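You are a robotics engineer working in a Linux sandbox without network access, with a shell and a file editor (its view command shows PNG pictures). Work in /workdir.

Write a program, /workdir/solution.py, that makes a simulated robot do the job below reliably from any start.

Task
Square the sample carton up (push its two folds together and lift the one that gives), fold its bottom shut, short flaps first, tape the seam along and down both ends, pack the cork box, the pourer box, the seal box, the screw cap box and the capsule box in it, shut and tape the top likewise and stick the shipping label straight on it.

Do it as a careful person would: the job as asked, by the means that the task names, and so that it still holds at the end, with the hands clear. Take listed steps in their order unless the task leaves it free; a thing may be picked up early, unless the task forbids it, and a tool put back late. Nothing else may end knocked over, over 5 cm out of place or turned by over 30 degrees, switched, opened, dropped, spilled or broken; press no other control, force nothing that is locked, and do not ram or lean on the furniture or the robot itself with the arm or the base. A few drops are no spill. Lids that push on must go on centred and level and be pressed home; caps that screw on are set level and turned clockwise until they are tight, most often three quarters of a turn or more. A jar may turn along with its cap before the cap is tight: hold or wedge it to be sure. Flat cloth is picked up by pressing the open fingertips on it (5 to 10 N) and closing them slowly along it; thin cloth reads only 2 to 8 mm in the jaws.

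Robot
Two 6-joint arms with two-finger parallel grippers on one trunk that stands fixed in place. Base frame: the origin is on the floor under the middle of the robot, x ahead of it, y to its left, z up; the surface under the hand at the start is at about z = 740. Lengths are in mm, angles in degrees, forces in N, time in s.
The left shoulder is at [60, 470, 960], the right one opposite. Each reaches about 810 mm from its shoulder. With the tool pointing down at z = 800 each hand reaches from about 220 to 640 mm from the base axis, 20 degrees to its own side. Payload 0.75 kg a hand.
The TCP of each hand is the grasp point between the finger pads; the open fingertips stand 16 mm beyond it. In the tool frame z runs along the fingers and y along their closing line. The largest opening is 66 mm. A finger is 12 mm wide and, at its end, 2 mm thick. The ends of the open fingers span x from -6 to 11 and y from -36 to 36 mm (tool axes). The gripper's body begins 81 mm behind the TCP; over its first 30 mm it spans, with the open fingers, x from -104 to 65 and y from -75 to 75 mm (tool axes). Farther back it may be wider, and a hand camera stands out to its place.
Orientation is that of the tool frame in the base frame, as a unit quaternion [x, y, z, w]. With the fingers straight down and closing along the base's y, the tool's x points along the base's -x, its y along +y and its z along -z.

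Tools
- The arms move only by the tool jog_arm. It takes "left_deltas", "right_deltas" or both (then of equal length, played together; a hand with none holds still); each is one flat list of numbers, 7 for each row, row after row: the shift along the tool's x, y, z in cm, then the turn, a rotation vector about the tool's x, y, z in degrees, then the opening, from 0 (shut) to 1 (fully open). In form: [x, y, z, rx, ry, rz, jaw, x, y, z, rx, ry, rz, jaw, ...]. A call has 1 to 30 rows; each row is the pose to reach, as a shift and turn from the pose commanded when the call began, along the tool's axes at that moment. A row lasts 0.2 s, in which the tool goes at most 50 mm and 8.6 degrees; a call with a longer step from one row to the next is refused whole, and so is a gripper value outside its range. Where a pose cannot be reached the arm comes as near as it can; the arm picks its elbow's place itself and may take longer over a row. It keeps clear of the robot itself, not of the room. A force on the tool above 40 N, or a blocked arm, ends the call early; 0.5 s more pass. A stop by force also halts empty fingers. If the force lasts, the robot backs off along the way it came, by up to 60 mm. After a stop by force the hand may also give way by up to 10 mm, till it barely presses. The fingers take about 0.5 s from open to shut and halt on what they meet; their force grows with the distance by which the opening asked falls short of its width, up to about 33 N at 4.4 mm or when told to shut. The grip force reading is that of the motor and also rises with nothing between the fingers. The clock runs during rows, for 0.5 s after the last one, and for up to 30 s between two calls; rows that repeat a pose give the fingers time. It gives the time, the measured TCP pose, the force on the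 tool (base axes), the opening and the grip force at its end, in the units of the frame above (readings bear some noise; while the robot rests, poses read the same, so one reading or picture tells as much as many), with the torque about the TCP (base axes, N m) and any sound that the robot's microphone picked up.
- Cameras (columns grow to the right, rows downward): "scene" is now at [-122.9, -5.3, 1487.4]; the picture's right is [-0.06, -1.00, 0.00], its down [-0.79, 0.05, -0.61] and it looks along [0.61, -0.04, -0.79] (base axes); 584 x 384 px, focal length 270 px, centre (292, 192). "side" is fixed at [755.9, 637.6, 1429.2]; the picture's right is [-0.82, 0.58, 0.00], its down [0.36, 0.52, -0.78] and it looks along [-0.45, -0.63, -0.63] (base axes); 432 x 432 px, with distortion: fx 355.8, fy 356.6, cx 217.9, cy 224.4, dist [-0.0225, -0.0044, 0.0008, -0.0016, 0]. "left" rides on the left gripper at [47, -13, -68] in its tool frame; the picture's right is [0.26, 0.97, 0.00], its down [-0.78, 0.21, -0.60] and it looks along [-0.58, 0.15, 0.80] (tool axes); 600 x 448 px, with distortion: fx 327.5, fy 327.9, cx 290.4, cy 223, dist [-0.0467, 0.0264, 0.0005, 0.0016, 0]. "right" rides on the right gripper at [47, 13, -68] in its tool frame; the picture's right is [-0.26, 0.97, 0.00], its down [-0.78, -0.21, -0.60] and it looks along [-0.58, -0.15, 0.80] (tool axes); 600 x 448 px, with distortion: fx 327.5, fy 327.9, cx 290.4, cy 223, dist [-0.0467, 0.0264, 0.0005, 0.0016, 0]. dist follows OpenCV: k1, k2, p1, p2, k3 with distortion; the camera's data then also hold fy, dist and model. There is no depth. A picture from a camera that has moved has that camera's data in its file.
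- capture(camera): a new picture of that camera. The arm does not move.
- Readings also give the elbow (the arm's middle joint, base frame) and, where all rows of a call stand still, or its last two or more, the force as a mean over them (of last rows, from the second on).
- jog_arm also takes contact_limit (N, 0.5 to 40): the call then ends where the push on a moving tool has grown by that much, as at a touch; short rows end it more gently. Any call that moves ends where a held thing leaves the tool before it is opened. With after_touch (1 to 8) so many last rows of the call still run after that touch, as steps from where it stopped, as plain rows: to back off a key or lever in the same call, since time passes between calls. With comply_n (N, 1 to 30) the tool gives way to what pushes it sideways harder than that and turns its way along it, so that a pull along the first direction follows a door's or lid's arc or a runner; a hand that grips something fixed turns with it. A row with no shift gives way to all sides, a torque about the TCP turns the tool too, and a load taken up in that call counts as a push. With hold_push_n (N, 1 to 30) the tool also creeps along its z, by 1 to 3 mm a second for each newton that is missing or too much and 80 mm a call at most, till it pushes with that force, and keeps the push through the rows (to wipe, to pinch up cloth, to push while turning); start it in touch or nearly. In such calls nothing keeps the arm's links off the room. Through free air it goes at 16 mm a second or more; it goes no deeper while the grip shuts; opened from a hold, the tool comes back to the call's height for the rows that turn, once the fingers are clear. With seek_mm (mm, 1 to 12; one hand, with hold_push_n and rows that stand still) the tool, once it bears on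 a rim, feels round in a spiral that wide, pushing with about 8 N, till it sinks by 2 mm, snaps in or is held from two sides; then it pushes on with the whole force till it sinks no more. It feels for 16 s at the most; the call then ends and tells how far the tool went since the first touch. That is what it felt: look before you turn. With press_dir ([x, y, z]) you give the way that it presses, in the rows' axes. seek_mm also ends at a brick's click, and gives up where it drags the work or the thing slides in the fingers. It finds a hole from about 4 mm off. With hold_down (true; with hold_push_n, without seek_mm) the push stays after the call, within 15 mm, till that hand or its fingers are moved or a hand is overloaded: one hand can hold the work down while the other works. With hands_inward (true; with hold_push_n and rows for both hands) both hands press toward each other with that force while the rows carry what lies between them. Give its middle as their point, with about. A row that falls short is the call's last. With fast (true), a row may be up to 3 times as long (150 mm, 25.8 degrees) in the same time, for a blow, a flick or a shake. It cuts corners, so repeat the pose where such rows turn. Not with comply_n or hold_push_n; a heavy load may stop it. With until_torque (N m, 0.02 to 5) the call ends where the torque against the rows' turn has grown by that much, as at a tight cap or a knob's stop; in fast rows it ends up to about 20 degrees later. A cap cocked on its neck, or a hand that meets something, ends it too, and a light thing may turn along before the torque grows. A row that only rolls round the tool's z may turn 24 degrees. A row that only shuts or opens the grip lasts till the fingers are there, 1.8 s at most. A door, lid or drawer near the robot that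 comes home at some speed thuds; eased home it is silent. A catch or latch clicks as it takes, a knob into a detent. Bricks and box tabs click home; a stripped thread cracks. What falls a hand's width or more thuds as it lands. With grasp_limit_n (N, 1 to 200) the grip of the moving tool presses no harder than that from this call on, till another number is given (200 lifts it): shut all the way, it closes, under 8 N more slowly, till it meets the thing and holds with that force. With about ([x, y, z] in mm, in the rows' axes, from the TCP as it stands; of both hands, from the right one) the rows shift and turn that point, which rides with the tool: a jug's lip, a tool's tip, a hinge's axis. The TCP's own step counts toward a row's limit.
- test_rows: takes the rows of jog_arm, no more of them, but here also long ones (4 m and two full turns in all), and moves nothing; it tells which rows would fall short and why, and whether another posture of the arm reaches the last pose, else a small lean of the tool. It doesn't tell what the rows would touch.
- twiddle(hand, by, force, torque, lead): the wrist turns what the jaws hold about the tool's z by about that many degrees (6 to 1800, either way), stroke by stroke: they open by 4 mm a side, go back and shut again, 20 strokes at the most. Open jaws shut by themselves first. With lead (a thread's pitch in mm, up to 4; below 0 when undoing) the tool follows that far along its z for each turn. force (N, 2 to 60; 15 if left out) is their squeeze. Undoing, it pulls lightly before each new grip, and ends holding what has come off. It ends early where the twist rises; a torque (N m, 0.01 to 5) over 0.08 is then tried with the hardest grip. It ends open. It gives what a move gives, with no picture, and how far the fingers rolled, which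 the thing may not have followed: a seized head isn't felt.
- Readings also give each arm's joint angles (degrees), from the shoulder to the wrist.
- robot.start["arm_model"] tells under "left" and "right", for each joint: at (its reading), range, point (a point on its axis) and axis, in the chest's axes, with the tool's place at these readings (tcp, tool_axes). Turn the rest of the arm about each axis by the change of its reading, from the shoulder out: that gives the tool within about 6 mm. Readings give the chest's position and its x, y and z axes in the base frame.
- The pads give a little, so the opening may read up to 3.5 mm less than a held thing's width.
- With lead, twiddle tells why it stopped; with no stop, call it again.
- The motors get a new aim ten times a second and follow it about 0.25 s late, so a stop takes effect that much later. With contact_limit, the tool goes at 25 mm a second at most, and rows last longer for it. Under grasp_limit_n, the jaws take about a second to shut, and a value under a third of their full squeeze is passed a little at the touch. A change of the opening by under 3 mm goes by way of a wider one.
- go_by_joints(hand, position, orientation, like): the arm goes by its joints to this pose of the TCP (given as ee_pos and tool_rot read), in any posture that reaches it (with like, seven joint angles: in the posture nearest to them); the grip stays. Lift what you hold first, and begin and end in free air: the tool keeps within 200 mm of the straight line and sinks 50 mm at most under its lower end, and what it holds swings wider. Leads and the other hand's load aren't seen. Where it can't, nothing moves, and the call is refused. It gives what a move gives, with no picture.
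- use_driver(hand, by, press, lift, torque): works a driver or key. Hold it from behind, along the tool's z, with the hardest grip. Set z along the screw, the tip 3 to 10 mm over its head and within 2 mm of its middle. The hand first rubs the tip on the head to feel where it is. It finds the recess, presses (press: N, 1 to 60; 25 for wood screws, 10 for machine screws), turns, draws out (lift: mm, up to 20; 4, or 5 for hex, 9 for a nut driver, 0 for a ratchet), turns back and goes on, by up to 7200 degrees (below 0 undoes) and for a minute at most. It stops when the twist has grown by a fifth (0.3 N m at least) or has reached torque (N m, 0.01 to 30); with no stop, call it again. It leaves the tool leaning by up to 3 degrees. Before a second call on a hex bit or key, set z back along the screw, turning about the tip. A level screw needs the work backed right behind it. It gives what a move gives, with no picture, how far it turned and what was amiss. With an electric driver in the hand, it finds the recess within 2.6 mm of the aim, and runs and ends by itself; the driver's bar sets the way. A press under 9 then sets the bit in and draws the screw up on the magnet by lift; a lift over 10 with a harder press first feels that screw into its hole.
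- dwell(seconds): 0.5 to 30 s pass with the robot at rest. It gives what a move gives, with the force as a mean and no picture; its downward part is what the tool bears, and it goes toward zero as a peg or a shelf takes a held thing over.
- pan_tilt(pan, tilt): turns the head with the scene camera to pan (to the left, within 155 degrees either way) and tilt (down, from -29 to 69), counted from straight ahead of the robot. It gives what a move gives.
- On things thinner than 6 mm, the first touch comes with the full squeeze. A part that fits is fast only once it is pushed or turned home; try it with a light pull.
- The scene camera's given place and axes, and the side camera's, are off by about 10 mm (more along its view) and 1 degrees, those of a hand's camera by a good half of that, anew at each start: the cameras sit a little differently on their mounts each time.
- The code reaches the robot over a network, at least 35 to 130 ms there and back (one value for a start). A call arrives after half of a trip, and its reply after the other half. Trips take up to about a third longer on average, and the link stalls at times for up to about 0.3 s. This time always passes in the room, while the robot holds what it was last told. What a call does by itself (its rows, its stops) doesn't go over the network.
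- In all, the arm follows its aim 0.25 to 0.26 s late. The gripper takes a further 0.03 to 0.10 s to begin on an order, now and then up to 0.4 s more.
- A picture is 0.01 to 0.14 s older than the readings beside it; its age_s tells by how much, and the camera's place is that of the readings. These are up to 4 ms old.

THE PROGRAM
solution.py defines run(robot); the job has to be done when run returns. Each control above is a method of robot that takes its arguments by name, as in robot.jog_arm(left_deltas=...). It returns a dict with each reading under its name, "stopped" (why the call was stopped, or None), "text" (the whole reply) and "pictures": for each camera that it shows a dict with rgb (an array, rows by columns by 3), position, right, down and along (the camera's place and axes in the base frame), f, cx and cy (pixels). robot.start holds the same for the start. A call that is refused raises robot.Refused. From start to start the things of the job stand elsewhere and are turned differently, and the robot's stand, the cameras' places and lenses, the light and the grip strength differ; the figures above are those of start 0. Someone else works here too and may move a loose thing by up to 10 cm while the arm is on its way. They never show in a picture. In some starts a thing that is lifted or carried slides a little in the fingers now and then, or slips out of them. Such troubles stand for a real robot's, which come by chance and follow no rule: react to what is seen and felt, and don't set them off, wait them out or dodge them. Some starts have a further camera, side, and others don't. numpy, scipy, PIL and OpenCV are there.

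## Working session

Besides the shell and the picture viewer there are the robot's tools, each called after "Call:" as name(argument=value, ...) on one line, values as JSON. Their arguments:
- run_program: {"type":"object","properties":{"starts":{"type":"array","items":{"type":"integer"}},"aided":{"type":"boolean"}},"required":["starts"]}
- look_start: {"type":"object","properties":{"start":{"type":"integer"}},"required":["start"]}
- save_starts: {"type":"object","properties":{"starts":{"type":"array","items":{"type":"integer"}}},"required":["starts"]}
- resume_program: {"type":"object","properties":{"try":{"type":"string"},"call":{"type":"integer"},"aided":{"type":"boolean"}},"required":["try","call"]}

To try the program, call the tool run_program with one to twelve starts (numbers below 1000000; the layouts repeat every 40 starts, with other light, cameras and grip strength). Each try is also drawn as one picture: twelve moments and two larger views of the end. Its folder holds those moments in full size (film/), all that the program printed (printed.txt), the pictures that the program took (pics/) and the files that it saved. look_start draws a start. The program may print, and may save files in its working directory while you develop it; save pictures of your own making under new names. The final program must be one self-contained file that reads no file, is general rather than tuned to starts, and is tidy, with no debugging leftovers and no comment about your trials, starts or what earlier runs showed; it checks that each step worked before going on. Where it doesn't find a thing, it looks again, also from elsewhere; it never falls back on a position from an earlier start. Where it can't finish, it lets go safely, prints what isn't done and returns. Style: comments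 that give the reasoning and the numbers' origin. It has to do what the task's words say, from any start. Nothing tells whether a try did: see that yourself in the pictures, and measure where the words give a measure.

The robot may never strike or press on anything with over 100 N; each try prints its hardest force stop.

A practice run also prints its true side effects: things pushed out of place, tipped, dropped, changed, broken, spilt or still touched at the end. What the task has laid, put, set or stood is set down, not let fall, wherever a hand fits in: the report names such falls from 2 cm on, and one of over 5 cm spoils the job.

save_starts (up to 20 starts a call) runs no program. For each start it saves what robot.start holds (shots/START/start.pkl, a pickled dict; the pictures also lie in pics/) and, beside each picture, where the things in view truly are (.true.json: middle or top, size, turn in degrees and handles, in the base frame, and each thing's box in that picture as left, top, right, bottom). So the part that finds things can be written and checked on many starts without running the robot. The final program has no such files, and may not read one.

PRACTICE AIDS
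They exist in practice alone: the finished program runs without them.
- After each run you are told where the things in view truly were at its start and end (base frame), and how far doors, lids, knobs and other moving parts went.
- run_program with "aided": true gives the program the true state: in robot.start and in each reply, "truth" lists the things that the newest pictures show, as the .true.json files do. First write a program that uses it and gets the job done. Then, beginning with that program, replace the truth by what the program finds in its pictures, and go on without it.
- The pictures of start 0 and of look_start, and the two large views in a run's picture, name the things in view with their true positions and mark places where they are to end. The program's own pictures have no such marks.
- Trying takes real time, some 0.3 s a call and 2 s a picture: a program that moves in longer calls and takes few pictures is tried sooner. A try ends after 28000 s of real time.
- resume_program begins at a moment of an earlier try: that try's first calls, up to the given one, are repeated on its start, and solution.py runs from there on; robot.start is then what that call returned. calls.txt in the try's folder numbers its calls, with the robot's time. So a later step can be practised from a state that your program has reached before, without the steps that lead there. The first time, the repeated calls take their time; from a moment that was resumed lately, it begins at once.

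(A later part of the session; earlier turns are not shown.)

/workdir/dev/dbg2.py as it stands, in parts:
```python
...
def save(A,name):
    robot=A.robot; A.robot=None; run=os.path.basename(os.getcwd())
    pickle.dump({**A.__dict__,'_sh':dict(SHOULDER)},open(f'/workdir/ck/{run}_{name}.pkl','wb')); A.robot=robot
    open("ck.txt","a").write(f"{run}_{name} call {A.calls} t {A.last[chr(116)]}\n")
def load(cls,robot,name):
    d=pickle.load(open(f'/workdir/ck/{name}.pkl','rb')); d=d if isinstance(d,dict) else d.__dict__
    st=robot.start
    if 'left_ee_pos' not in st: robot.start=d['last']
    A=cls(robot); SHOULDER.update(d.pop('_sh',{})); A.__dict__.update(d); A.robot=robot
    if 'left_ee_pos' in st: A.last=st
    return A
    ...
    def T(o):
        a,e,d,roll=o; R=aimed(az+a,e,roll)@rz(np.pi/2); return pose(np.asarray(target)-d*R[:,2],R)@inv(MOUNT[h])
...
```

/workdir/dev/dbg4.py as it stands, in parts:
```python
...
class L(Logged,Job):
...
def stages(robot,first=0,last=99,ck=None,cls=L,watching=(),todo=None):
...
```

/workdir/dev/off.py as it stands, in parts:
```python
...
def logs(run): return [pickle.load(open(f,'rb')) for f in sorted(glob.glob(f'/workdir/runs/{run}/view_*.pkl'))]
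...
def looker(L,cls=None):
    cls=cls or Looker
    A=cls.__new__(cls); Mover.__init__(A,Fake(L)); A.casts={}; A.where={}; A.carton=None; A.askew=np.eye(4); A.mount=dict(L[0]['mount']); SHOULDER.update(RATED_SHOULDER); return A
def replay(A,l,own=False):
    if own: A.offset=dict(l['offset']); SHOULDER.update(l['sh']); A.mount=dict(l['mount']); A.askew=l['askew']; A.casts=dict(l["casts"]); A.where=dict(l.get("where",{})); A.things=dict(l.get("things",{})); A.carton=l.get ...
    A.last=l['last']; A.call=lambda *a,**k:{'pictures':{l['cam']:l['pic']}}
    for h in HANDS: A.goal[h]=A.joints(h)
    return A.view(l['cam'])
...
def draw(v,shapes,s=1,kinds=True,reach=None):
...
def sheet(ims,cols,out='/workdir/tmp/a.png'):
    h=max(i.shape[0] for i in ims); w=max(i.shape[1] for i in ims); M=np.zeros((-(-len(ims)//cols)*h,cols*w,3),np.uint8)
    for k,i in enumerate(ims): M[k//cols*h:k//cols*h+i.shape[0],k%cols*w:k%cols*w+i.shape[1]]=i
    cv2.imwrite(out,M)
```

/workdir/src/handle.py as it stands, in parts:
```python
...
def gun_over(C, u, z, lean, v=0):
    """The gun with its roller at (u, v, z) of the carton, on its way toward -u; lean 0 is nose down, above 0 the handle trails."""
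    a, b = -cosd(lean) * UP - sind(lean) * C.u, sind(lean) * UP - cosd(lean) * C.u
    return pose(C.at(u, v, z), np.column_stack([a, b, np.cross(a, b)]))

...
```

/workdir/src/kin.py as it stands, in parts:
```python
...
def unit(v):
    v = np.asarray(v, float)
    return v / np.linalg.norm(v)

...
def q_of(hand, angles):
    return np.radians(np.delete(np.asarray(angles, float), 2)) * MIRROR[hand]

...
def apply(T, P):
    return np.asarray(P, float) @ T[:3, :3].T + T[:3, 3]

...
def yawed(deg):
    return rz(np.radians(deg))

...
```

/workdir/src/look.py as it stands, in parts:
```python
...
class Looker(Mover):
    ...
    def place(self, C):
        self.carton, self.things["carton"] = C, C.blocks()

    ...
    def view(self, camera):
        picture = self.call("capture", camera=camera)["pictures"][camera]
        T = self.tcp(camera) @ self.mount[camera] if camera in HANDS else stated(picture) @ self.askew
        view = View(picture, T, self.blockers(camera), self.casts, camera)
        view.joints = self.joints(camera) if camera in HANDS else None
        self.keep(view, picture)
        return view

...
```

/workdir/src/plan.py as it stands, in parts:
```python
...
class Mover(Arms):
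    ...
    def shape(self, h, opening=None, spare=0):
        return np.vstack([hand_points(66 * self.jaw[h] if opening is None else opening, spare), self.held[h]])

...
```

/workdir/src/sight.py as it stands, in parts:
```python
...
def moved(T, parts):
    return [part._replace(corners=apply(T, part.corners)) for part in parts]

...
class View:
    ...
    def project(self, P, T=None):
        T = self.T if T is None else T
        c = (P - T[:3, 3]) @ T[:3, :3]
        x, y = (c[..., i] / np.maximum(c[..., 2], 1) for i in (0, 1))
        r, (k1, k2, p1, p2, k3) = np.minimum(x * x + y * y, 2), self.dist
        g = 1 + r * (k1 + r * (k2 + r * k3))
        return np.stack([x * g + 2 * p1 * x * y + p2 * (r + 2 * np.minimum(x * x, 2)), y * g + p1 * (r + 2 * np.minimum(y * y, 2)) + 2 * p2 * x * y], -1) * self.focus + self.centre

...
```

View /workdir/tmp/a.png

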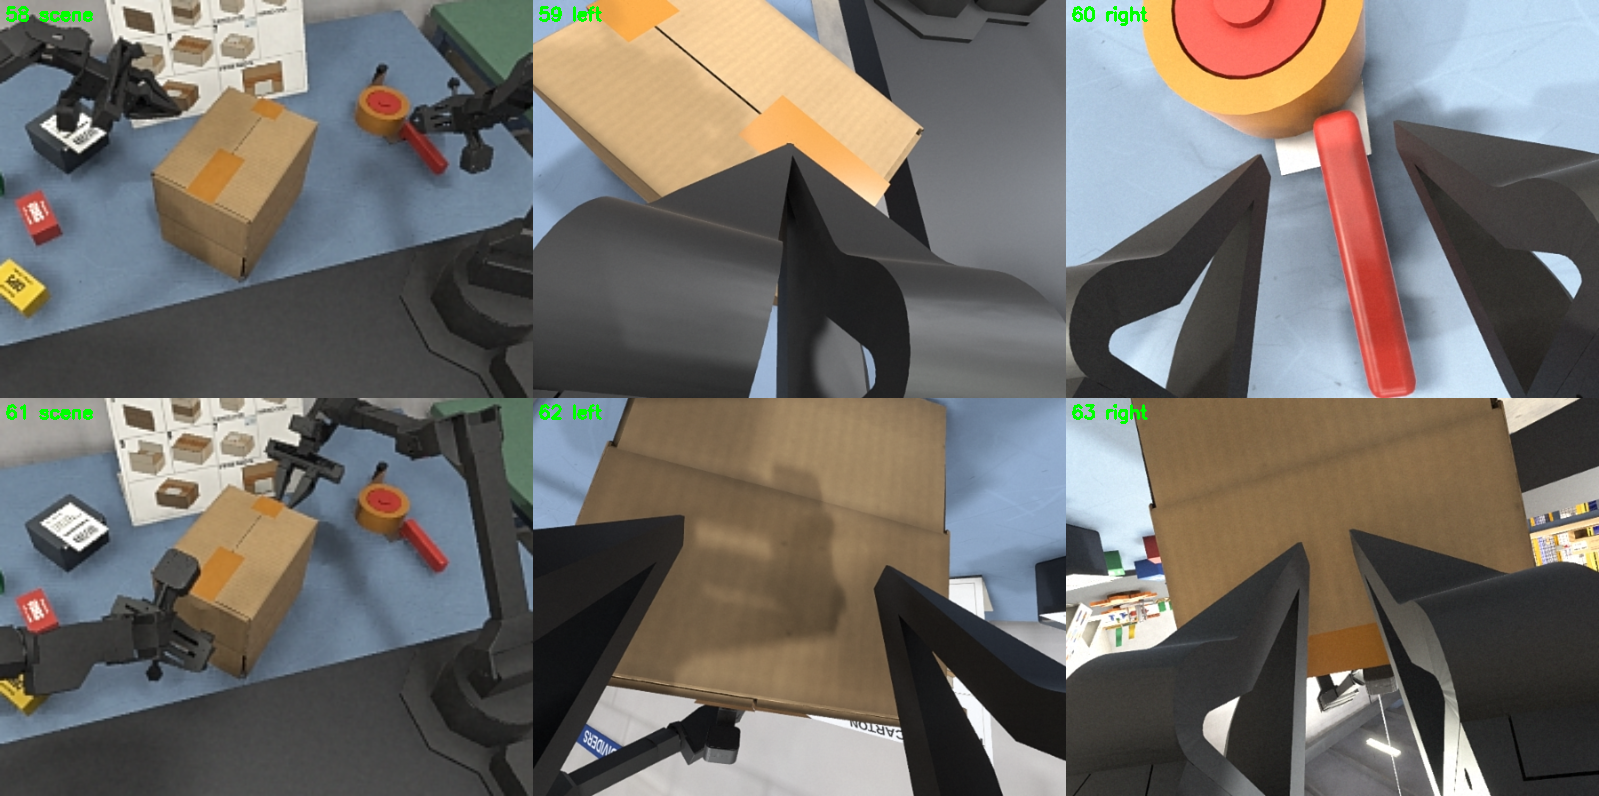

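```bash
cd /workdir; export OMP_NUM_THREADS=1 OPENBLAS_NUM_THREADS=1; grep -n "def true_carton" -A22 dev/dbg2.py; grep -n "def force_at" -A12 dev/dbg2.py; cat > tmp/g2.py <<'E'
import sys; sys.path[:0]=['/workdir/src','/workdir/dev']
from job import *
from dbg2 import true_carton
import pickle,glob
np.set_printoptions(precision=1,suppress=True,linewidth=220,legacy='1.25')
for run in sys.argv[1:]:
  print(run)
  for f in sorted(glob.glob(f'/workdir/runs/{run}/view_*.pkl')):
    d=pickle.load(open(f,'rb')); g=[t for t in d['truth'] if 'gun' in t['name']]; SHOULDER.update(d['sh'])
    if not g or d['cam']!='scene': continue
    g=g[0]; T=fk('right',q_of('right',d['last']['right_joint angles'])+d['offset']['right'])
    c,hd=np.array(g['centre']),np.array(g['handles'][0])
    if g['tilt']==0: print('table',yawed(g['yaw']).T@(hd-c),g); continue
    if d['carton'] is None: continue
    C=d['carton']; M=inv(C.T); G=T@inv(GUN_HUNG)
    # true gun frame: handle->centre is (92,-18,0) in the gun frame; twist from the tool's y
    e=unit(c-hd); e0=unit(np.array([92.,-18,0])); y=G[:3,1]
    R=Rot.align_vectors([e,y],[e0,[0,1,0]],weights=[100,1])[0].as_matrix()
    o=c-R@[-141.5,-52,0]; Rc=M[:3,:3]@R
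    print(f[-7:-4],d['n'],'roller',apply(M,o),'model',apply(M,G[:3,3]),'lean',np.degrees(np.arctan2(-Rc[0,0],-Rc[2,0])).round(),'model',np.degrees(np.arctan2(-(M@G)[0,0],-(M@G)[2,0])).round(),'axis',Rc[:,2]*57,'tilt',g['tilt'],d['last']['right_opening'],d['last']['right_force'])
E
python tmp/g2.py 074_start10 075_start10 | cut -c1-230 | awk 'NR<42'
```

```text
47:def true_carton(truth):
48-    F,th,fl=true_frame(truth); up=F[2,1]>0; end='top' if up else 'bottom'
49-    names=['left','right']+(['back','front'] if up else ['front','back'])
50-    return Carton(F[0,3],F[1,3],heading(F[:3,0]),UPRIGHT if up else BOTTOM_UP,[fl.get(f'{n} {end} flap',-0.1) for n in names]),F,th
51-BOX={'cork':(90,50,38),'pourer':(100,48,40),'seal':(70,45,34),'screw cap':(92,50,36),'capsule':(85,42,40)}
52-def true_things(A,truth):
53-    for t in truth:
54-        n=t['name']
55-        if n.endswith(' box'): A.things[n[:-4]]=[(pose(t['centre'],yawed(t['yaw'])),BOX[n[:-4]])]
56-        if n=='label feeder': A.things['feeder']=[(pose(t['centre'],yawed(t['yaw'])),[125,160,80])]
57-        if n=='leaflet': A.things['leaflet']=[(pose(t['centre'],yawed(t['yaw'])),t['size'])]
58-def state(A,tag,cam='scene'):
59-    r=shot(A,cam,tag); C,F,th=true_carton(r['truth'])
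60-    print(A.calls,tag,*[f"{h[0]}F{push(A,h).round().astype(int).tolist()}".replace(' ','') for h in HANDS],f"c{F[:3,3].round().astype(int).tolist()} yaw {C.yaw:.1f} tilt {np.degrees(np.arccos(abs(F[2,1]))):.1f} th {th:.1f}",np.round(C.flaps).astype(int).tolist())
61-    return C,r
62-def gun_state(A,r,grip):
63-    for t in r['truth']:
64-        if 'gun' in t['name']:
65-            G=A.tcp('right')@inv(grip); c=apply(inv(G),t['centre'])-[-142,-52,0]
66-            return f"gun off {c.round()} op {A.opening('right')} F {push(A,'right').round()} e {gap(A.tcp('right'),A.want('right'))[1]:.1f}d"
67-    return f"no gun op {A.opening('right')} F {push(A,'right').round()}"
68-def force_at(A,h):
69-    q=A.joints(h); tau=STIFF*(q-A.goal[h])*1e3; J=jac(h,q); R=fk(h,q)[:3,:3]; P=J[:3]+np.cross(J[3:].T,R@A.point[h]).T
68:def force_at(A,h):
69-    q=A.joints(h); tau=STIFF*(q-A.goal[h])*1e3; J=jac(h,q); R=fk(h,q)[:3,:3]; P=J[:3]+np.cross(J[3:].T,R@A.point[h]).T
70-    K=P@np.diag(1e-3/STIFF)@P.T
71-    return A.push[h]-np.linalg.solve(K,P@(q-A.goal[h]))
72-MOUNT={'left':pose([47,-13,-68],Rot.from_matrix(np.array([[.26,.97,0],[-.78,.21,-.6],[-.58,.15,.8]]).T).as_matrix()),'right':pose([47,13,-68],Rot.from_matrix(np.array([[-.26,.97,0],[-.78,-.21,-.6],[-.58,-.15,.8]]).T).as_matrix())}
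73-def peek(A,h,target,az,els=(20,35,50),ds=(200,160,260),daz=(0,20,-20,40,-40)):
74-    def T(o):
75-        a,e,d,roll=o; R=aimed(az+a,e,roll)@rz(np.pi/2); return pose(np.asarray(target)-d*R[:,2],R)@inv(MOUNT[h])
76-    room=A.room(); sh=A.shape(h)
77-    o=A.choose('peek',[(a,e,d,r) for a in daz for e in els for d in ds for r in (0,180,90,-90)],lambda o,f:A.rate(h,[T(o)],sh,room,f,A.goal[OTHER[h]]),20)
78-    A.go(h,T(o)); return shot(A,h)
79-def true_boxes(A,truth):
80-    for t in truth:
074_start10
table [-93.4 -16.5   0. ] {'name': 'red tape gun', 'centre': [497.0, -590.0, 769.0], 'size': [307.0, 125.0, 58.0], 'yaw': 4.0, 'tilt': 0, 'foot_top_z': [740.0, 798.0], 'handles': [[405.0, -613.0, 769.0]]}
004 259 roller [ 505.6 -109.3  -83.1] model [ 503.7 -110.6  -89.1] lean -72.0 model -70.0 axis [ -7.   -9.2 -55.8] tilt 12 21.8 [1.0, 0.1, -8.6]
006 262 roller [ 507.8 -110.5  -81.8] model [ 504.6 -110.3  -87.3] lean -73.0 model -70.0 axis [ -6.9  -9.2 -55.8] tilt 12 21.6 [2.8, -1.0, -8.8]
008 267 roller [146.6   0.6 -57.4] model [154.3   6.5 -54.4] lean 45.0 model 45.0 axis [ 1.2 57.   1.3] tilt 91 21.6 [17.8, -4.3, -5.7]
010 269 roller [146.6   0.6 -57.4] model [154.3   6.5 -54.4] lean 45.0 model 45.0 axis [ 1.2 57.   1.3] tilt 91 21.6 [17.8, -4.3, -5.7]
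011 271 roller [134.   -1.8 -38.5] model [130.7   3.9 -16.7] lean 44.0 model 50.0 axis [ 0.6 56.9  3.2] tilt 94 23.5 [9.7, -7.2, -10.5]
012 273 roller [134.7  -0.1 -16.5] model [130.7   5.4   7.4] lean 44.0 model 50.0 axis [ 1.1 56.9  2.9] tilt 94 23.5 [8.4, -8.1, -11.5]
013 275 roller [84.2  4.1 14.8] model [81.5 12.9 26.6] lean 12.0 model 13.0 axis [ 0.6 57.   1.3] tilt 91 21.8 [12.6, 1.0, 0.9]
015 277 roller [82.5  2.2 15.4] model [81.5 12.9 26.6] lean 12.0 model 13.0 axis [ 0.5 57.   0.8] tilt 91 21.8 [12.6, 1.0, 0.9]
016 279 roller [59.7 -3.4 14.3] model [69.8  5.6 21. ] lean 8.0 model 5.0 axis [ 1.8 57.   1.4] tilt 92 21.8 [6.3, -1.3, 17.1]
018 281 roller [59.7 -3.4 14.3] model [69.8  5.6 21. ] lean 8.0 model 5.0 axis [ 1.8 57.   1.4] tilt 92 21.8 [6.3, -1.3, 17.1]
019 283 roller [17.5 -5.8 14.3] model [29.2  5.7 19.4] lean 9.0 model 6.0 axis [ 1.7 57.   0.5] tilt 90 21.8 [5.9, 0.4, 15.8]
021 285 roller [17.5 -5.8 14.3] model [29.2  5.7 19.4] lean 9.0 model 6.0 axis [ 1.7 57.   0.5] tilt 90 21.8 [5.9, 0.4, 15.8]
022 287 roller [-39.3  -6.1  13.8] model [-27.1   6.8  19.3] lean 9.0 model 6.0 axis [ 1.8 57.   0.1] tilt 90 22.1 [5.5, 0.5, 15.9]
024 289 roller [-39.3  -6.1  13.8] model [-27.1   6.8  19.3] lean 9.0 model 6.0 axis [ 1.8 57.   0.1] tilt 90 22.1 [5.5, 0.5, 15.9]
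025 296 roller [-88.2  -4.2  13.3] model [-75.4  12.8  20.1] lean -0.0 model -4.0 axis [ 1.9 57.  -0.2] tilt 90 22.1 [-1.2, -6.5, 12.0]
027 298 roller [-88.2  -4.2  13.3] model [-75.4  12.8  20.1] lean -0.0 model -4.0 axis [ 1.9 57.  -0.2] tilt 90 22.1 [-1.2, -6.5, 12.0]
028 300 roller [-100.9   -7.4   12.3] model [-113.1    9.7   17.6] lean -20.0 model -17.0 axis [-1.3 57.  -0.4] tilt 90 22.1 [1.0, -6.5, 13.6]
030 302 roller [-100.9   -7.4   12.3] model [-113.1    9.7   17.6] lean -20.0 model -17.0 axis [-1.3 57.  -0.4] tilt 90 22.1 [1.0, -6.5, 13.6]
031 304 roller [-145.3  -16.7  -27. ] model [-151.6    2.2  -23.1] lean -55.0 model -55.0 axis [ 2.7 56.9 -0.1] tilt 91 21.6 [2.1, -11.4, -5.0]
033 306 roller [-145.3  -16.7  -27. ] model [-151.6    2.2  -23.1] lean -55.0 model -55.0 axis [ 2.7 56.9 -0.1] tilt 91 21.6 [2.1, -11.4, -5.0]
034 308 roller [-137.5  -11.5  -49.4] model [-129.8   -1.8  -30.7] lean -53.0 model -60.0 axis [ 0.5 57.   0. ] tilt 89 22.7 [-5.0, 5.6, -0.1]
035 310 roller [-136.5   -4.1  -77.1] model [-129.4    4.5  -58.2] lean -53.0 model -60.0 axis [ 0.  57.   0.2] tilt 89 22.7 [-5.9, 5.9, 0.9]
036 312 roller [-245.     4.9  -35.7] model [-229.4   14.3  -24.4] lean -21.0 model -28.0 axis [-0.1 57.   0.9] tilt 90 22.7 [1.0, -2.7, -8.8]
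038 314 roller [-246.6    3.1  -35.7] model [-229.4   14.3  -24.4] lean -21.0 model -28.0 axis [ 0.1 57.   0.5] tilt 90 22.7 [1.0, -2.7, -8.8]
075_start10
table [-93.4 -16.5   0. ] {'name': 'red tape gun', 'centre': [497.0, -590.0, 769.0], 'size': [307.0, 125.0, 58.0], 'yaw': 4.0, 'tilt': 0, 'foot_top_z': [740.0, 798.0], 'handles': [[405.0, -613.0, 769.0]]}
004 259 roller [ 507.3 -107.4  -79.2] model [ 502.9 -108.8  -89.1] lean -73.0 model -70.0 axis [ -6.5  -8.6 -56. ] tilt 11 21.8 [1.5, -0.3, -7.9]
006 262 roller [ 508.  -106.7  -78.2] model [ 503.3 -108.5  -88.2] lean -73.0 model -70.0 axis [ -6.5  -8.7 -56. ] tilt 11 21.6 [2.9, -1.0, -8.7]
008 267 roller [148.4 -12.  -54.8] model [152.9  -1.2 -56.4] lean 46.0 model 44.0 axis [-1.4 57.  -1.6] tilt 88 21.6 [17.7, -3.3, -5.4]
010 272 roller [84.  -7.3 19.3] model [81.   4.9 23.8] lean 12.0 model 13.0 axis [-0.4 57.  -1.7] tilt 88 21.8 [12.3, 1.2, 1.0]
012 275 roller [ 64.8 -14.4  15.1] model [71.7 -2.2 15.5] lean 7.0 model 5.0 axis [ 1.4 57.  -1.9] tilt 88 21.6 [7.1, 0.1, 14.0]
014 278 roller [ 23.9 -12.3  13.6] model [29.5 -0.8 15.3] lean 7.0 model 5.0 axis [ 1.4 57.  -1.5] tilt 88 21.6 [5.4, -1.1, 15.5]
016 281 roller [-35.5 -10.5  14.6] model [-28.7   0.2  14.9] lean 8.0 model 6.0 axis [ 1.2 57.  -1.5] tilt 88 21.6 [6.1, 1.3, 14.0]
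018 289 roller [-81.7  -7.6  13.6] model [-74.1   5.   14.8] lean -2.0 model -5.0 axis [ 1.6 57.  -1.4] tilt 89 21.8 [-0.3, -6.1, 10.1]
020 292 roller [-104.1   -9.9   12.3] model [-112.1    2.5   12.9] lean -19.0 model -17.0 axis [-0.5 57.  -1.4] tilt 89 22.1 [1.5, -6.9, 11.5]
022 295 roller [-151.3  -16.8  -27. ] model [-151.7   -3.7  -24.9] lean -54.0 model -55.0 axis [ 2.9 56.9 -0.6] tilt 90 21.6 [1.9, -11.6, -5.0]
024 300 roller [-247.7   -2.4  -33.7] model [-229.7    8.   -28.2] lean -22.0 model -28.0 axis [ 1.2 57.  -1.3] tilt 89 22.7 [1.6, -12.5, -8.8]
027 304 roller [-246.2   -3.    83.4] model [-232.3    6.7   87.8] lean -12.0 model -17.0 axis [ 1.5 56.5  7.7] tilt 98 22.1 [0.3, 4.2, -5.7]
029 307 roller [-223.5  -23.9  193.8] model [-210.8  -11.9  198. ] lean -1.0 model -6.0 axis [ 4.  54.6 15.8] tilt 106 22.1 [-0.5, 4.1, -3.5]
```

```bash
cd /workdir
cat src/sight.py
```

```text
from body import *
import copy
import cv2
from collections import namedtuple
from itertools import product
from scipy.ndimage import map_coordinates
from scipy.optimize import least_squares

# Each colour as (log red/green, log blue/green), counted from the table's blue: that cancels the light and the camera's cast.
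TINTS = (("table", 0, 0), ("table", -0.03, 0.07), ("white", 0.1, -0.14), ("white", 0.16, -0.2), ("card", 0.35, -0.49), ("card", 0.3, -0.4),
         ("tape", 0.55, -0.75), ("tape", 0.55, -1.0), ("red", 0.8, -0.2), ("red", 1.15, -0.25), ("yellow", 0.13, -0.8), ("yellow", 0.28, -1.1),
         ("green", -0.42, -0.45), ("blue", -0.22, 0.36))
KINDS = ("hidden", "dark", "grey", "table", "white", "card", "tape", "red", "yellow", "green", "blue")

Part = namedtuple("Part", "colours corners loose", defaults=((),))
Fit = namedtuple("Fit", "x support spread")

def corners(*ranges):
    return np.array(list(product(*ranges)), float)

def cuboid(size):
    return corners(*[(-s / 2, s / 2) for s in size])

def moved(T, parts):
    return [part._replace(corners=apply(T, part.corners)) for part in parts]

def on_table(x, z=0):
    return pose([x[0], x[1], TABLE + z], yawed(x[2]))

class View:
    """A picture with its camera's pose and each pixel's kind. `blockers` are clusters of points on the robot, which hide what is behind them."""
    def __init__(self, picture, T, blockers, casts, camera):
        self.T, self.camera = T, camera
        self.focus, self.centre = np.array([picture["f"], picture.get("fy", picture["f"])]), np.array([picture["cx"], picture["cy"]])
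        self.dist = picture.get("dist", (0, 0, 0, 0, 0))
        self.rgb = cv2.GaussianBlur(np.asarray(picture["rgb"], np.float32), (0, 0), 0.7)
        log = np.log(self.rgb + 4)
        tint, light = log[..., [0, 2]] - log[..., [1]], log[..., 1]
        px = self.pixels(np.stack(np.meshgrid(np.arange(270, 620, 6.0), np.arange(-750, 360, 6.0), TABLE), -1).reshape(-1, 3))
        t, l = (m[px[1], px[0]] for m in (tint, light))
        blue = px[2] & (np.abs(t[:, 1] - t[:, 0] - 0.3) < 0.22) & (l > 4.2)
        if camera not in casts and blue.sum() > 300:
            casts[camera] = np.median(t[blue], 0), np.median(l[blue])
        cast, level = casts.get(camera, ((-0.11, 0.12), 4.9))
        tint, self.light = tint - cast, log.max(2) - level - 0.12
        nearest = np.argmin([(tint[..., 0] - a) ** 2 + (tint[..., 1] - b) ** 2 for _, a, b in TINTS], 0)
        self.kind = np.array([KINDS.index(name) for name, *_ in TINTS], np.uint8)[nearest]
        self.kind[self.shows("white") & (self.light < -0.05)] = KINDS.index("grey")
        self.kind[(self.light < -1.35) | self.shows("grey", "table") & (self.light < -0.7)] = KINDS.index("dark")
        self.kind = self.behind(blockers, self.shows("dark", "grey")).kind

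    def shows(self, *kinds):
        return np.isin(self.kind, [KINDS.index(kind) for kind in kinds])

    def behind(self, clusters, where=True):
        """The same view with all that these clusters of points cover marked as hidden."""
        view, mask = copy.copy(self), np.zeros_like(self.kind)
        for P in clusters:
            P = P[(P - self.T[:3, 3]) @ self.T[:3, 2] > 8]
            if len(P) > 2:
                cv2.fillConvexPoly(mask, cv2.convexHull(np.clip(self.project(P), -9e3, 9e3).astype(np.int32)), 1)
        view.kind = self.kind * ~((mask > 0) & where)
        return view

    def scale(self, P):
        """Pixels per millimetre at these points."""
        return self.focus[0] / np.linalg.norm(P.mean(0) - self.T[:3, 3])

    def project(self, P, T=None):
        T = self.T if T is None else T
        c = (P - T[:3, 3]) @ T[:3, :3]
        x, y = (c[..., i] / np.maximum(c[..., 2], 1) for i in (0, 1))
        r, (k1, k2, p1, p2, k3) = np.minimum(x * x + y * y, 2), self.dist
        g = 1 + r * (k1 + r * (k2 + r * k3))
        return np.stack([x * g + 2 * p1 * x * y + p2 * (r + 2 * np.minimum(x * x, 2)), y * g + p1 * (r + 2 * np.minimum(y * y, 2)) + 2 * p2 * x * y], -1) * self.focus + self.centre

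    def within(self, px):
        col, row = np.moveaxis(np.round(np.clip(px, -1e4, 1e4)).astype(int), -1, 0)
        inside = (col >= 0) & (row >= 0) & (col < self.rgb.shape[1]) & (row < self.rgb.shape[0])
        return col * inside, row * inside, inside

    def pixels(self, P):
        col, row, inside = self.within(self.project(P))
        return col, row, inside & ((P - self.T[:3, 3]) @ self.T[:3, 2] > 10)

    def kinds_at(self, P):
        col, row, inside = self.pixels(P)
        return self.kind[row, col] * inside

    def share(self, P, *kinds):
        """Of these points, how many are in sight, and what part of those shows one of the kinds."""
        found = self.kinds_at(P)
        seen = np.count_nonzero(found)
        return seen, np.isin(found, [KINDS.index(kind) for kind in kinds]).sum() / max(seen, 1)

    def outline(self, parts):
        """Places along the parts' joint outline, as weights on their stacked corners, with the outward normal in the picture and the part's number."""
        V = np.vstack([part.corners for part in parts])
        c = (V - self.T[:3, 3]) @ self.T[:3, :3]
        if c[:, 2].min() < 10:
            return np.zeros((0, len(V))), np.zeros((0, 2)), np.zeros(0, int)
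        flat, first = c[:, :2] / c[:, 2:] * self.focus, np.cumsum([0] + [len(part.corners) for part in parts])
        rings = [a + cv2.convexHull(flat[a:b].astype(np.float32), returnPoints=False)[:, 0] for a, b in zip(first, first[1:])]
        sides = []
        for ring in rings:
            along = flat[np.roll(ring, -1)] - flat[ring]
            sides.append(along[:, ::-1] * [1, -1] / (np.linalg.norm(along, axis=1, keepdims=True) + 1e-9))
        weights, normals, owners = [np.zeros((0, len(V)))], [], []
        for k, (ring, outward) in enumerate(zip(rings, sides)):
            for i, j, normal in zip(ring, np.roll(ring, -1), outward):
                if i - first[k] in parts[k].loose or j - first[k] in parts[k].loose:
                    continue
                n = int(min(np.linalg.norm(flat[i] - flat[j]), np.linalg.norm(V[i] - V[j])) / 3.5 + 0.5)
                W = np.zeros((n, len(V)))
                W[:, j] = (np.arange(n) + 0.5) / max(n, 1)
                W[:, i] = 1 - W[:, j]
                p = (W @ c)[:, :2] / (W @ c)[:, 2:] * self.focus + 0.05 * normal
                covered = [((p[:, None] - flat[other]) * s).sum(2).max(1) < 0 for other, s in zip(rings, sides)]
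                W = W[~np.any(covered, 0)]
                weights.append(W)
                normals += [normal] * len(W)
                owners += [k] * len(W)
        return np.vstack(weights), np.reshape(normals, (-1, 2)), np.array(owners, int)

    def edges(self, parts, reach):
        """Look across the expected outline, `reach` mm either way, for the nearest place where the part's colour ends."""
        W, normals, owners = self.outline(parts)
        V = np.vstack([part.corners for part in parts])
        expected, reach = self.project(W @ V), int(np.clip(reach * self.scale(V), 3, 70))
        steps = np.arange(-reach - 4, reach + 5)
        col, row, inside = self.within(expected[:, None] + steps[:, None] * normals[:, None])
        kind = self.kind[row, col] * inside
        own = np.array([[name in part.colours for name in KINDS] for part in parts])[owners[:, None], kind]
        other, at = ~own & (kind > 0), np.arange(3, len(steps) - 4)
        ends = own[:, at] & own[:, at - 1] & own[:, at - 2] & ~own[:, at + 1] & other[:, at + 2] & other[:, at + 3] & (kind[:, at + 4] > 0)
        in_sight = (kind[:, reach + 1:reach + 9] > 0).all(1)
        found = ends.any(1)
        rough = steps[at[np.argmin(np.abs(steps[at] + 0.5) + 999 * ~ends, 1)]] + 0.5
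        # The edge lies where the colour is halfway from the inner to the outer one, which blur does not shift.
        fine = np.linspace(-3, 3, 13)
        line = expected[:, None] + (rough[:, None] + fine)[..., None] * normals[:, None]
        rgb = np.stack([map_coordinates(self.rgb[..., c], (line[..., 1], line[..., 0]), order=1, mode="nearest") for c in range(3)], -1)
        rgb -= 0.7 * rgb.mean(2, keepdims=True)
        step = rgb[:, :2].mean(1) - rgb[:, -2:].mean(1)
        level = np.einsum("ijk,ik->ij", rgb - rgb[:, -2:].mean(1, keepdims=True), step) / ((step ** 2).sum(1, keepdims=True) + 1e-6)
        at_edge = expected + (rough - 3.25 + 0.5 * np.clip(3 * level - 1, 0, 1).sum(1))[:, None] * normals
        return W[found], normals[found], at_edge[found], np.count_nonzero(in_sight | found)

def refine(views, shape, x, leeway, reaches=(15, 6, 2.5), cameras=None):
    """Fit x so that the outline of shape(x) lies on the pictures' edges. leeway: how far each number may be off; cameras(x): their poses, where x holds these too."""
    x = first = np.array(x, float)
    stack = lambda x: np.vstack([part.corners for part in shape(x)])
    for reach in reaches:
        for view, T in zip(views, cameras(x) if cameras else ()):
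            view.T = T
        found = [view.edges(shape(x), reach) for view in views]
        scale = np.concatenate([np.full(len(W), view.scale(stack(x))) for view, (W, *_) in zip(views, found)])

        def misfit(x):
            V, poses = stack(x), cameras(x) if cameras else [view.T for view in views]
            return np.concatenate([((view.project(W @ V, T) - px) * normals).sum(1) for view, T, (W, normals, px, _) in zip(views, poses, found)])

        # Neighbouring edge points err alike, so each counts as if it were 2.5 pixels uncertain.
        soft = np.maximum(reach * scale / 4, 1.0)
        tamed = lambda r: np.sign(r) * soft * np.sqrt(np.log1p((r / soft) ** 2)) / 2.5
        result = least_squares(lambda x: np.r_[tamed(misfit(x)), (x - first) / leeway], x, x_scale=leeway, max_nfev=12)
        x = result.x
    support = np.count_nonzero(np.abs(misfit(x)) < np.maximum(1.6, 1.5 * scale)) / max(sum(count for *_, count in found), 14)
    return Fit(x, support, np.sqrt(np.diag(np.linalg.inv(result.jac.T @ result.jac))))

def candidates(views, parts, area, yaws, count):
    """Rough places (x, y, yaw) at which the thing's surface shows its own colour in most pictures, and the table's in none."""
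    cell, (low, high) = 5.0, np.transpose(area)
    points = []
    for part in parts:
        V, rng = part.corners, np.random.default_rng(0)
        mix = np.vstack([np.eye(len(V)), rng.dirichlet(np.full(len(V), 1.2 / len(V)), 50)])
        P = V.mean(0) + 0.88 * (mix @ V - V.mean(0))
        levels = np.linspace(P[:, 2].min(), P[:, 2].max(), 2 + int(np.ptp(P[:, 2]) / 40))
        points += [(part.colours, levels[np.argmin(np.abs(levels - p[2]))], p[:2]) for p in P]
    pad = int(max(np.linalg.norm(p) for *_, p in points) / cell) + 2
    size = ((high - low) / cell).astype(int) + 1
    grid = low + cell * (np.moveaxis(np.indices(size + 2 * pad), 0, -1) - pad)
    maps = {}
    for colours, z in {point[:2] for point in points}:
        worth = np.array([1.0 if kind in colours else 0 if kind == "hidden" else -1.0 if kind == "table" else -0.25 for kind in KINDS], np.float32)
        maps[colours, z] = sum(worth[view.kinds_at(np.dstack([grid, np.full(grid.shape[:2], TABLE + z)]))] for view in views)
    score = np.zeros((len(yaws), *size), np.float32)
    for k, yaw in enumerate(yaws):
        R = yawed(yaw)[:2, :2]
        for colours, z, p in points:
            i, j = np.round(R @ p / cell).astype(int) + pad
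            score[k] += maps[colours, z][i:i + size[0], j:j + size[1]]
    for _ in range(count):
        k, i, j = np.unravel_index(score.argmax(), score.shape)
        if score[k, i, j] < 0.1 * len(points):
            return
        yield np.r_[low + cell * np.array([i, j]), yaws[k]]
        score[:, max(i - 7, 0):i + 8, max(j - 7, 0):j + 8] = -1

def find(views, parts, area, yaws, count=3, reaches=(18, 7, 2.5), around=()):
    """The best fit of a thing that stands on the table within this area, or None."""
    best = None
    for x in candidates(views, [*parts, *around], area, yaws, count):
        fit = refine(views, lambda x: moved(on_table(x), parts), x, np.array([15, 15, 15.0]), reaches)
        best = fit if best is None or fit.support > best.support else best
        if best.support > 0.7:
            break
    return best
```

```bash
cd /workdir; export OMP_NUM_THREADS=1 OPENBLAS_NUM_THREADS=1; cat > tmp/g3.py <<'E'
import sys; sys.path[:0]=['/workdir/src','/workdir/dev']
from off import *
from job import *
run=sys.argv[1]; L=logs(run); A=looker(L,Job); ims=[]
for i in map(int,sys.argv[2:]):
    v=replay(A,L[i],True); T=A.tcp('right'); P=moved(T@inv(GUN_HUNG),GUN_PARTS)
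    if v.camera=='scene':
        s=4; c=v.project(apply(T@inv(GUN_HUNG),[-120,-40,0])).astype(int); im=draw(v,[P],s,True,15); w=v.rgb.shape[1]*s
        y0,x0=max(c[1]*s-220,0),c[0]*s-160
        ims+=[im[y0:y0+448,x0:x0+300],im[y0:y0+448,w+x0:w+x0+300]]
    else:
        im=draw(v,[P],1,True,15); ims+=[im[:,100:400],im[:,700:1000]]
sheet(ims,6)
E
python tmp/g3.py 074_start10 8 13 19 9 14 20
```

```text
(no output)
```

View /workdir/tmp/a.png

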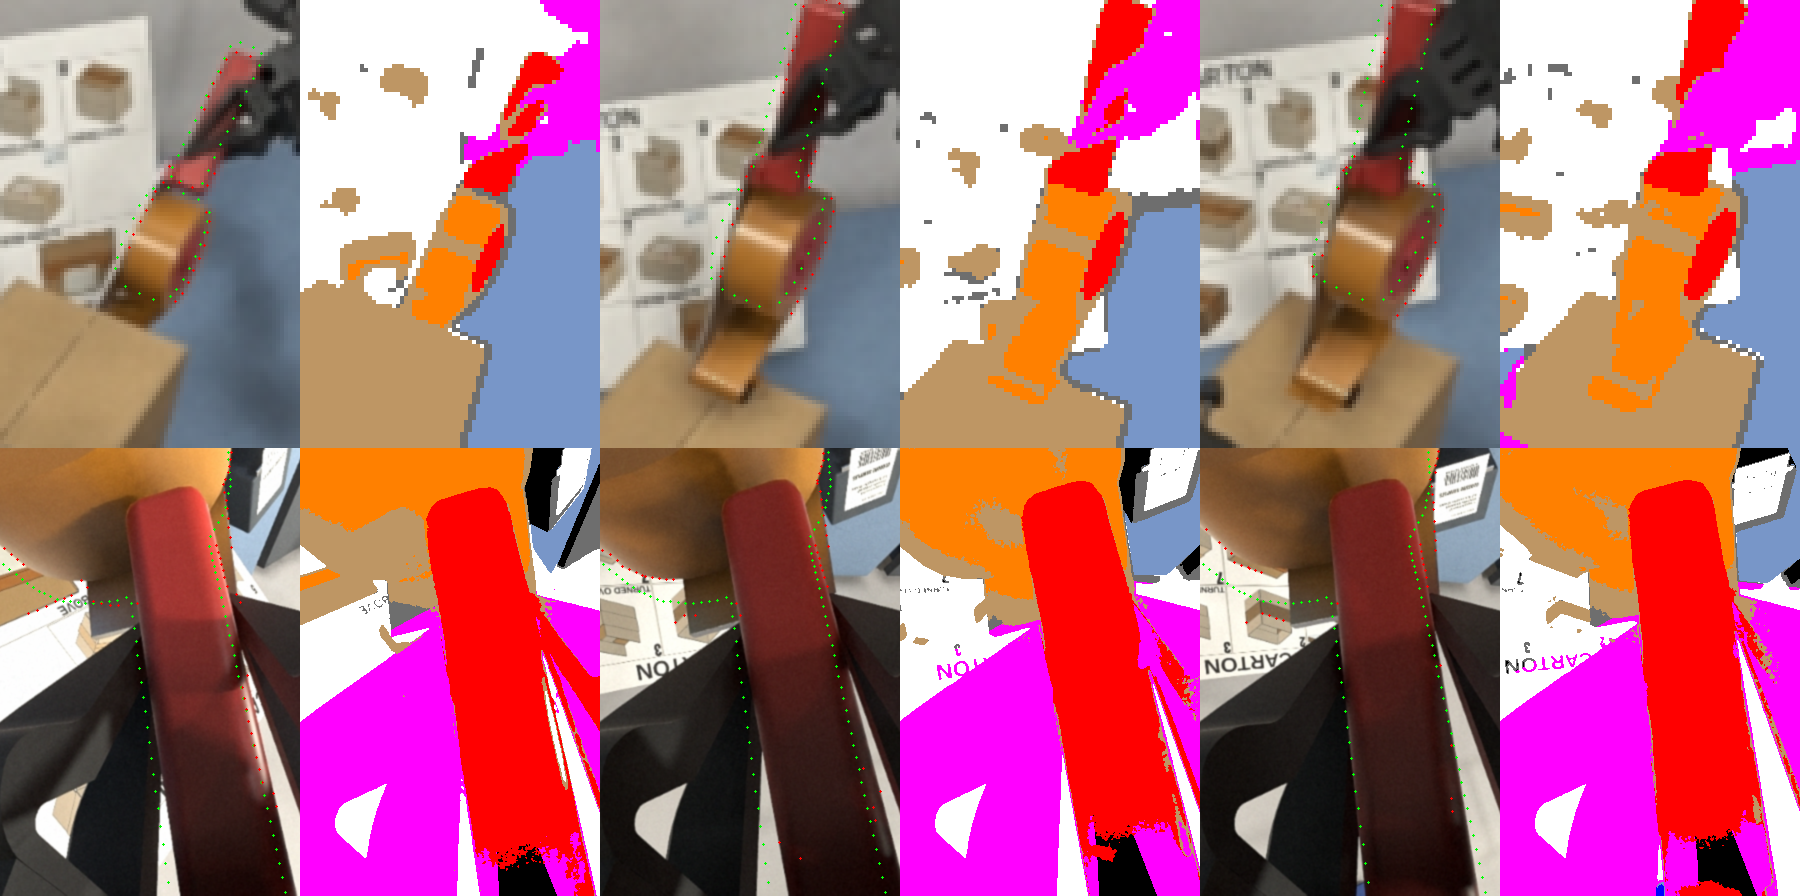

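```bash
cd /workdir; cat > solution.py <<'E'
import sys; sys.path.insert(0,'/workdir/dev')
from dbg4 import *
class E(L):
    def sight_gun(s):
        s.view('left'); L.sight_gun(s)
    def tape(s):
        s.go("right", gun_over(s.carton, 125, 40, 20) @ s.gun, pace=0.8); s.sight_gun(); save(s,'hover')
        L.tape(s)
def run(robot):
    stages(robot,8,8,ck='072_start10_s7',cls=E,watching=())
E
```

```text
(no output)
```

Call:
resume_program(try="072_start10", call=250, aided=true)

```text
start 10: the program ran to its end; ended at 514 s after 82 calls; force stops 0; side effects: none; picture: runs/076_start10/film.png
truly, at the start (base frame, mm): sample carton middle [414.0, -164.0, 742.0], turned -87.0 degrees; cork box middle [443.0, 165.0, 759.0], turned -163.0 degrees; sample carton inside top [369.0, -167.0, 828.0], turned -87.0 degrees; pourer box middle [429.0, 56.0, 760.0], turned -40.0 degrees; seal box middle [549.0, 268.0, 757.0], turned 93.0 degrees; screw cap box middle [306.0, 205.0, 758.0], turned 39.0 degrees; capsule box middle [380.0, 312.0, 760.0], turned 1.0 degrees; shipping label middle [603.0, 74.0, 815.0], turned -54.0 degrees; label feeder middle [624.0, 89.0, 777.0], turned -54.0 degrees; sample carton left bottom flap middle [322.0, -134.0, 749.0], turned to 0.0 degrees (shut 90.0, open 0.0); sample carton front bottom flap middle [320.0, -170.0, 742.0], turned to 0.0 degrees (shut 90.0, open 0.0); sample carton left wall middle [412.0, -129.0, 749.0], turned to 2.0 degrees (shut 90.0, open 0.0); sample carton left top flap middle [502.0, -124.0, 749.0], turned to 0.0 degrees (shut 90.0, open 0.0); sample carton back bottom flap middle [330.0, -339.0, 752.0], turned to 0.0 degrees (shut 90.0, open 0.0); sample carton front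 top flap middle [508.0, -159.0, 742.0], turned to 0.0 degrees (shut 90.0, open 0.0); sample carton back wall middle [423.0, -334.0, 752.0], turned to 178.0 degrees (shut 90.0, open 0.0)
truly, at the end (base frame, mm): sample carton middle [312.0, -254.0, 876.0], turned -46.0 degrees; cork box middle [443.0, 165.0, 759.0], turned -163.0 degrees; sample carton inside top [374.0, -194.0, 921.0], turned -46.0 degrees; pourer box middle [457.0, 380.0, 760.0], turned 120.0 degrees; seal box middle [549.0, 268.0, 757.0], turned 93.0 degrees; screw cap box middle [306.0, 205.0, 758.0], turned 39.0 degrees; capsule box middle [380.0, 312.0, 760.0], turned 1.0 degrees; shipping label middle [603.0, 74.0, 815.0], turned -54.0 degrees; red tape gun middle [501.0, -594.0, 769.0], turned 4.0 degrees; sample carton left bottom flap middle [320.0, -138.0, 923.0], turned to 90.0 degrees (shut 90.0, open 0.0); sample carton back bottom flap middle [406.0, -164.0, 927.0], turned to 90.3 degrees (shut 90.0, open 0.0); sample carton back wall middle [437.0, -134.0, 876.0], turned to 90.3 degrees (shut 90.0, open 0.0); sample carton front bottom flap middle [343.0, -224.0, 927.0], turned to 90.2 degrees (shut 90.0, open 0.0); sample carton left wall middle [290.0, -106.0, 876.0], turned to 89.7 degrees (shut 90.0, open 0.0); sample carton right bottom flap middle [429.0, -251.0, 923.0], turned to 90.0 degrees (shut 90.0, open 0.0); sample carton left top flap middle [290.0, -106.0, 787.0], turned to 0.0 degrees (shut 90.0, open 0.0)
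truly, parts that move: sample carton left bottom flap turns from 90 (shut) to 0 (open) degrees: 0 at the start, 0 to 90 on the way, 90 at the end; sample carton front bottom flap turns from 90 (shut) to 0 (open) degrees: 0 at the start, 0 to 90.3 on the way, 90.2 at the end; sample carton left wall turns from 90 (shut) to 0 (open) degrees: 2 at the start, 2 to 89.9 on the way, 89.7 at the end; sample carton left top flap turns from 90 (shut) to 0 (open) degrees: 0 at the start, 0 to 0 on the way, 0 at the end; sample carton back bottom flap turns from 90 (shut) to 0 (open) degrees: 0 at the start, 0 to 90.3 on the way, 90.3 at the end; sample carton front top flap turns from 90 (shut) to 0 (open) degrees: 0 at the start, 0 to 0 on the way, 0 at the end; sample carton back wall turns from 90 (shut) to 0 (open) degrees: 178 at the start, 90.1 to 178 on the way, 90.3 at the end; sample carton right wall turns from 90 (shut) to 0 (open) degrees: 89.9 at the start, 89.8 to 89.9 on the way, 89.8 at the end
```

```bash
cd /workdir; export OMP_NUM_THREADS=1 OPENBLAS_NUM_THREADS=1; grep "REPLY\|gun in" runs/076_start10/log.txt | cut -c1-100; python tmp/g2.py 076_start10 | cut -c1-140; python - <<'E'
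import pickle,glob,cv2,numpy as np
ims=[]
for f in sorted(glob.glob('/workdir/runs/076_start10/view_*.pkl')):
    d=pickle.load(open(f,'rb'))
    if d['cam']=='left':
        im=cv2.resize(d['pic']['rgb'][...,::-1],(400,299)).copy(); cv2.putText(im,f[-7:-4],(5,20),0,0.6,(0,255,0),2); ims.append(im)
ims=ims[2:14]; ims+=[ims[0]*0]*(12-len(ims))
cv2.imwrite('/workdir/tmp/a.png',np.vstack([np.hstack(ims[i:i+4]) for i in (0,4,8)]))
E
```

```text
261 v6 gun in hand [  39.5 -196.5    1.1] 48.4
265 v9 gun in hand [  39.5 -196.5    1.1] 49.1
270 v12 gun in hand [  39.5 -196.5    1.9] 36.4
275 v15 gun in hand [  32.6 -194.7    1.8] 33.9
277 REPLY None ['heard: rip']
278 REPLY None ['heard: rip']
281 v18 gun in hand [  41.5 -194.5    1.6] 34.4
282 REPLY None ['heard: rip']
285 v21 gun in hand [  38.5 -199.1    2.4] 33.0
286 REPLY None ['heard: rip']
289 v24 gun in hand [  38.2 -199.4    1.9] 29.9
290 REPLY None ['heard: rip, rip']
293 v27 gun in hand [  30.9 -196.8    2.8] 23.7
299 REPLY None ['heard: rip']
302 v30 gun in hand [  37.8 -199.8    2.7] 22.9
303 REPLY None ['heard: rip, rip']
306 v33 gun in hand [  39.7 -191.3    1.6] 17.8
310 v36 gun in hand [  39.3 -197.1    0.1] 40.2
311 REPLY None ['heard: rip']
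313 REPLY None ['heard: snap']
316 v39 gun in hand [  35.6 -209.1    1.9] 23.5
076_start10
table [-93.4 -16.5   0. ] {'name': 'red tape gun', 'centre': [497.0, -590.0, 769.0], 'size': [307.0, 125.0, 58.0], 'yaw': 4.0, 'tilt': 0, 'f
005 260 roller [ 505.3 -106.2  -79.6] model [ 502.6 -107.6  -87.2] lean -73.0 model -70.0 axis [ -6.6  -8.7 -55.9] tilt 11 21.8 [2.0, -1.0, 
008 264 roller [ 505.4 -106.8  -81.5] model [ 502.2 -108.6  -89.1] lean -73.0 model -70.0 axis [ -6.7  -9.2 -55.9] tilt 11 21.6 [0.5, -1.0, 
011 269 roller [122.5  -7.3  38.6] model [124.9   0.3  38. ] lean 20.0 model 20.0 axis [-0.3 57.  -1. ] tilt 89 21.6 [-6.7, -0.1, -7.5]
014 274 roller [148.5  -4.4 -49.9] model [151.8   2.8 -52.5] lean 46.0 model 45.0 axis [-0.8 57.   0.1] tilt 90 21.6 [18.0, -4.1, -5.0]
017 280 roller [85.4 -6.  18.3] model [82.4  5.1 21.2] lean 12.0 model 13.0 axis [-0.2 57.  -1.7] tilt 89 21.8 [11.9, 1.1, 1.5]
020 284 roller [ 65.6 -12.4  14.6] model [71.1 -1.5 14.5] lean 7.0 model 5.0 axis [ 1.3 57.  -1.5] tilt 89 21.6 [6.8, -0.9, 14.6]
023 288 roller [ 21.3 -10.3  14.1] model [27.3 -1.7 14.1] lean 7.0 model 5.0 axis [ 1.3 57.  -1.1] tilt 89 21.6 [6.0, 0.3, 14.3]
026 292 roller [-31.8  -8.   14.1] model [-26.7  -0.1  14.1] lean 7.0 model 5.0 axis [ 1.4 57.  -1.1] tilt 89 21.6 [6.7, 0.9, 14.3]
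029 301 roller [-81.1  -3.6  13.6] model [-73.9   5.2  14.4] lean -2.0 model -5.0 axis [ 1.5 57.  -0.6] tilt 89 21.6 [-1.1, -6.3, 10.2]
032 305 roller [-105.7   -6.1   12.3] model [-113.9    2.8   11.7] lean -19.0 model -17.0 axis [-0.6 57.  -0.5] tilt 90 22.1 [0.9, -6.2, 12.
035 309 roller [-151.4  -11.2  -27.1] model [-150.9   -4.3  -25.3] lean -54.0 model -55.0 axis [ 1.5 57.   0.2] tilt 91 21.6 [1.8, -12.9, -5
038 315 roller [-247.2    2.   -33.7] model [-228.2    9.   -27.8] lean -21.0 model -28.0 axis [ 0.8 57.  -0.7] tilt 89 22.7 [1.6, -13.2, -8
table [-93.4 -16.5   0. ] {'name': 'red tape gun', 'centre': [501.0, -594.0, 769.0], 'size': [307.0, 125.0, 58.0], 'yaw': 4.0, 'tilt': 0, 'f
table [-93.4 -16.5   0. ] {'name': 'red tape gun', 'centre': [501.0, -594.0, 769.0], 'size': [307.0, 125.0, 58.0], 'yaw': 4.0, 'tilt': 0, 'fTraceback (most recent call last):
  File "<stdin>", line 4, in <module>
ModuleNotFoundError: No module named 'body'
```

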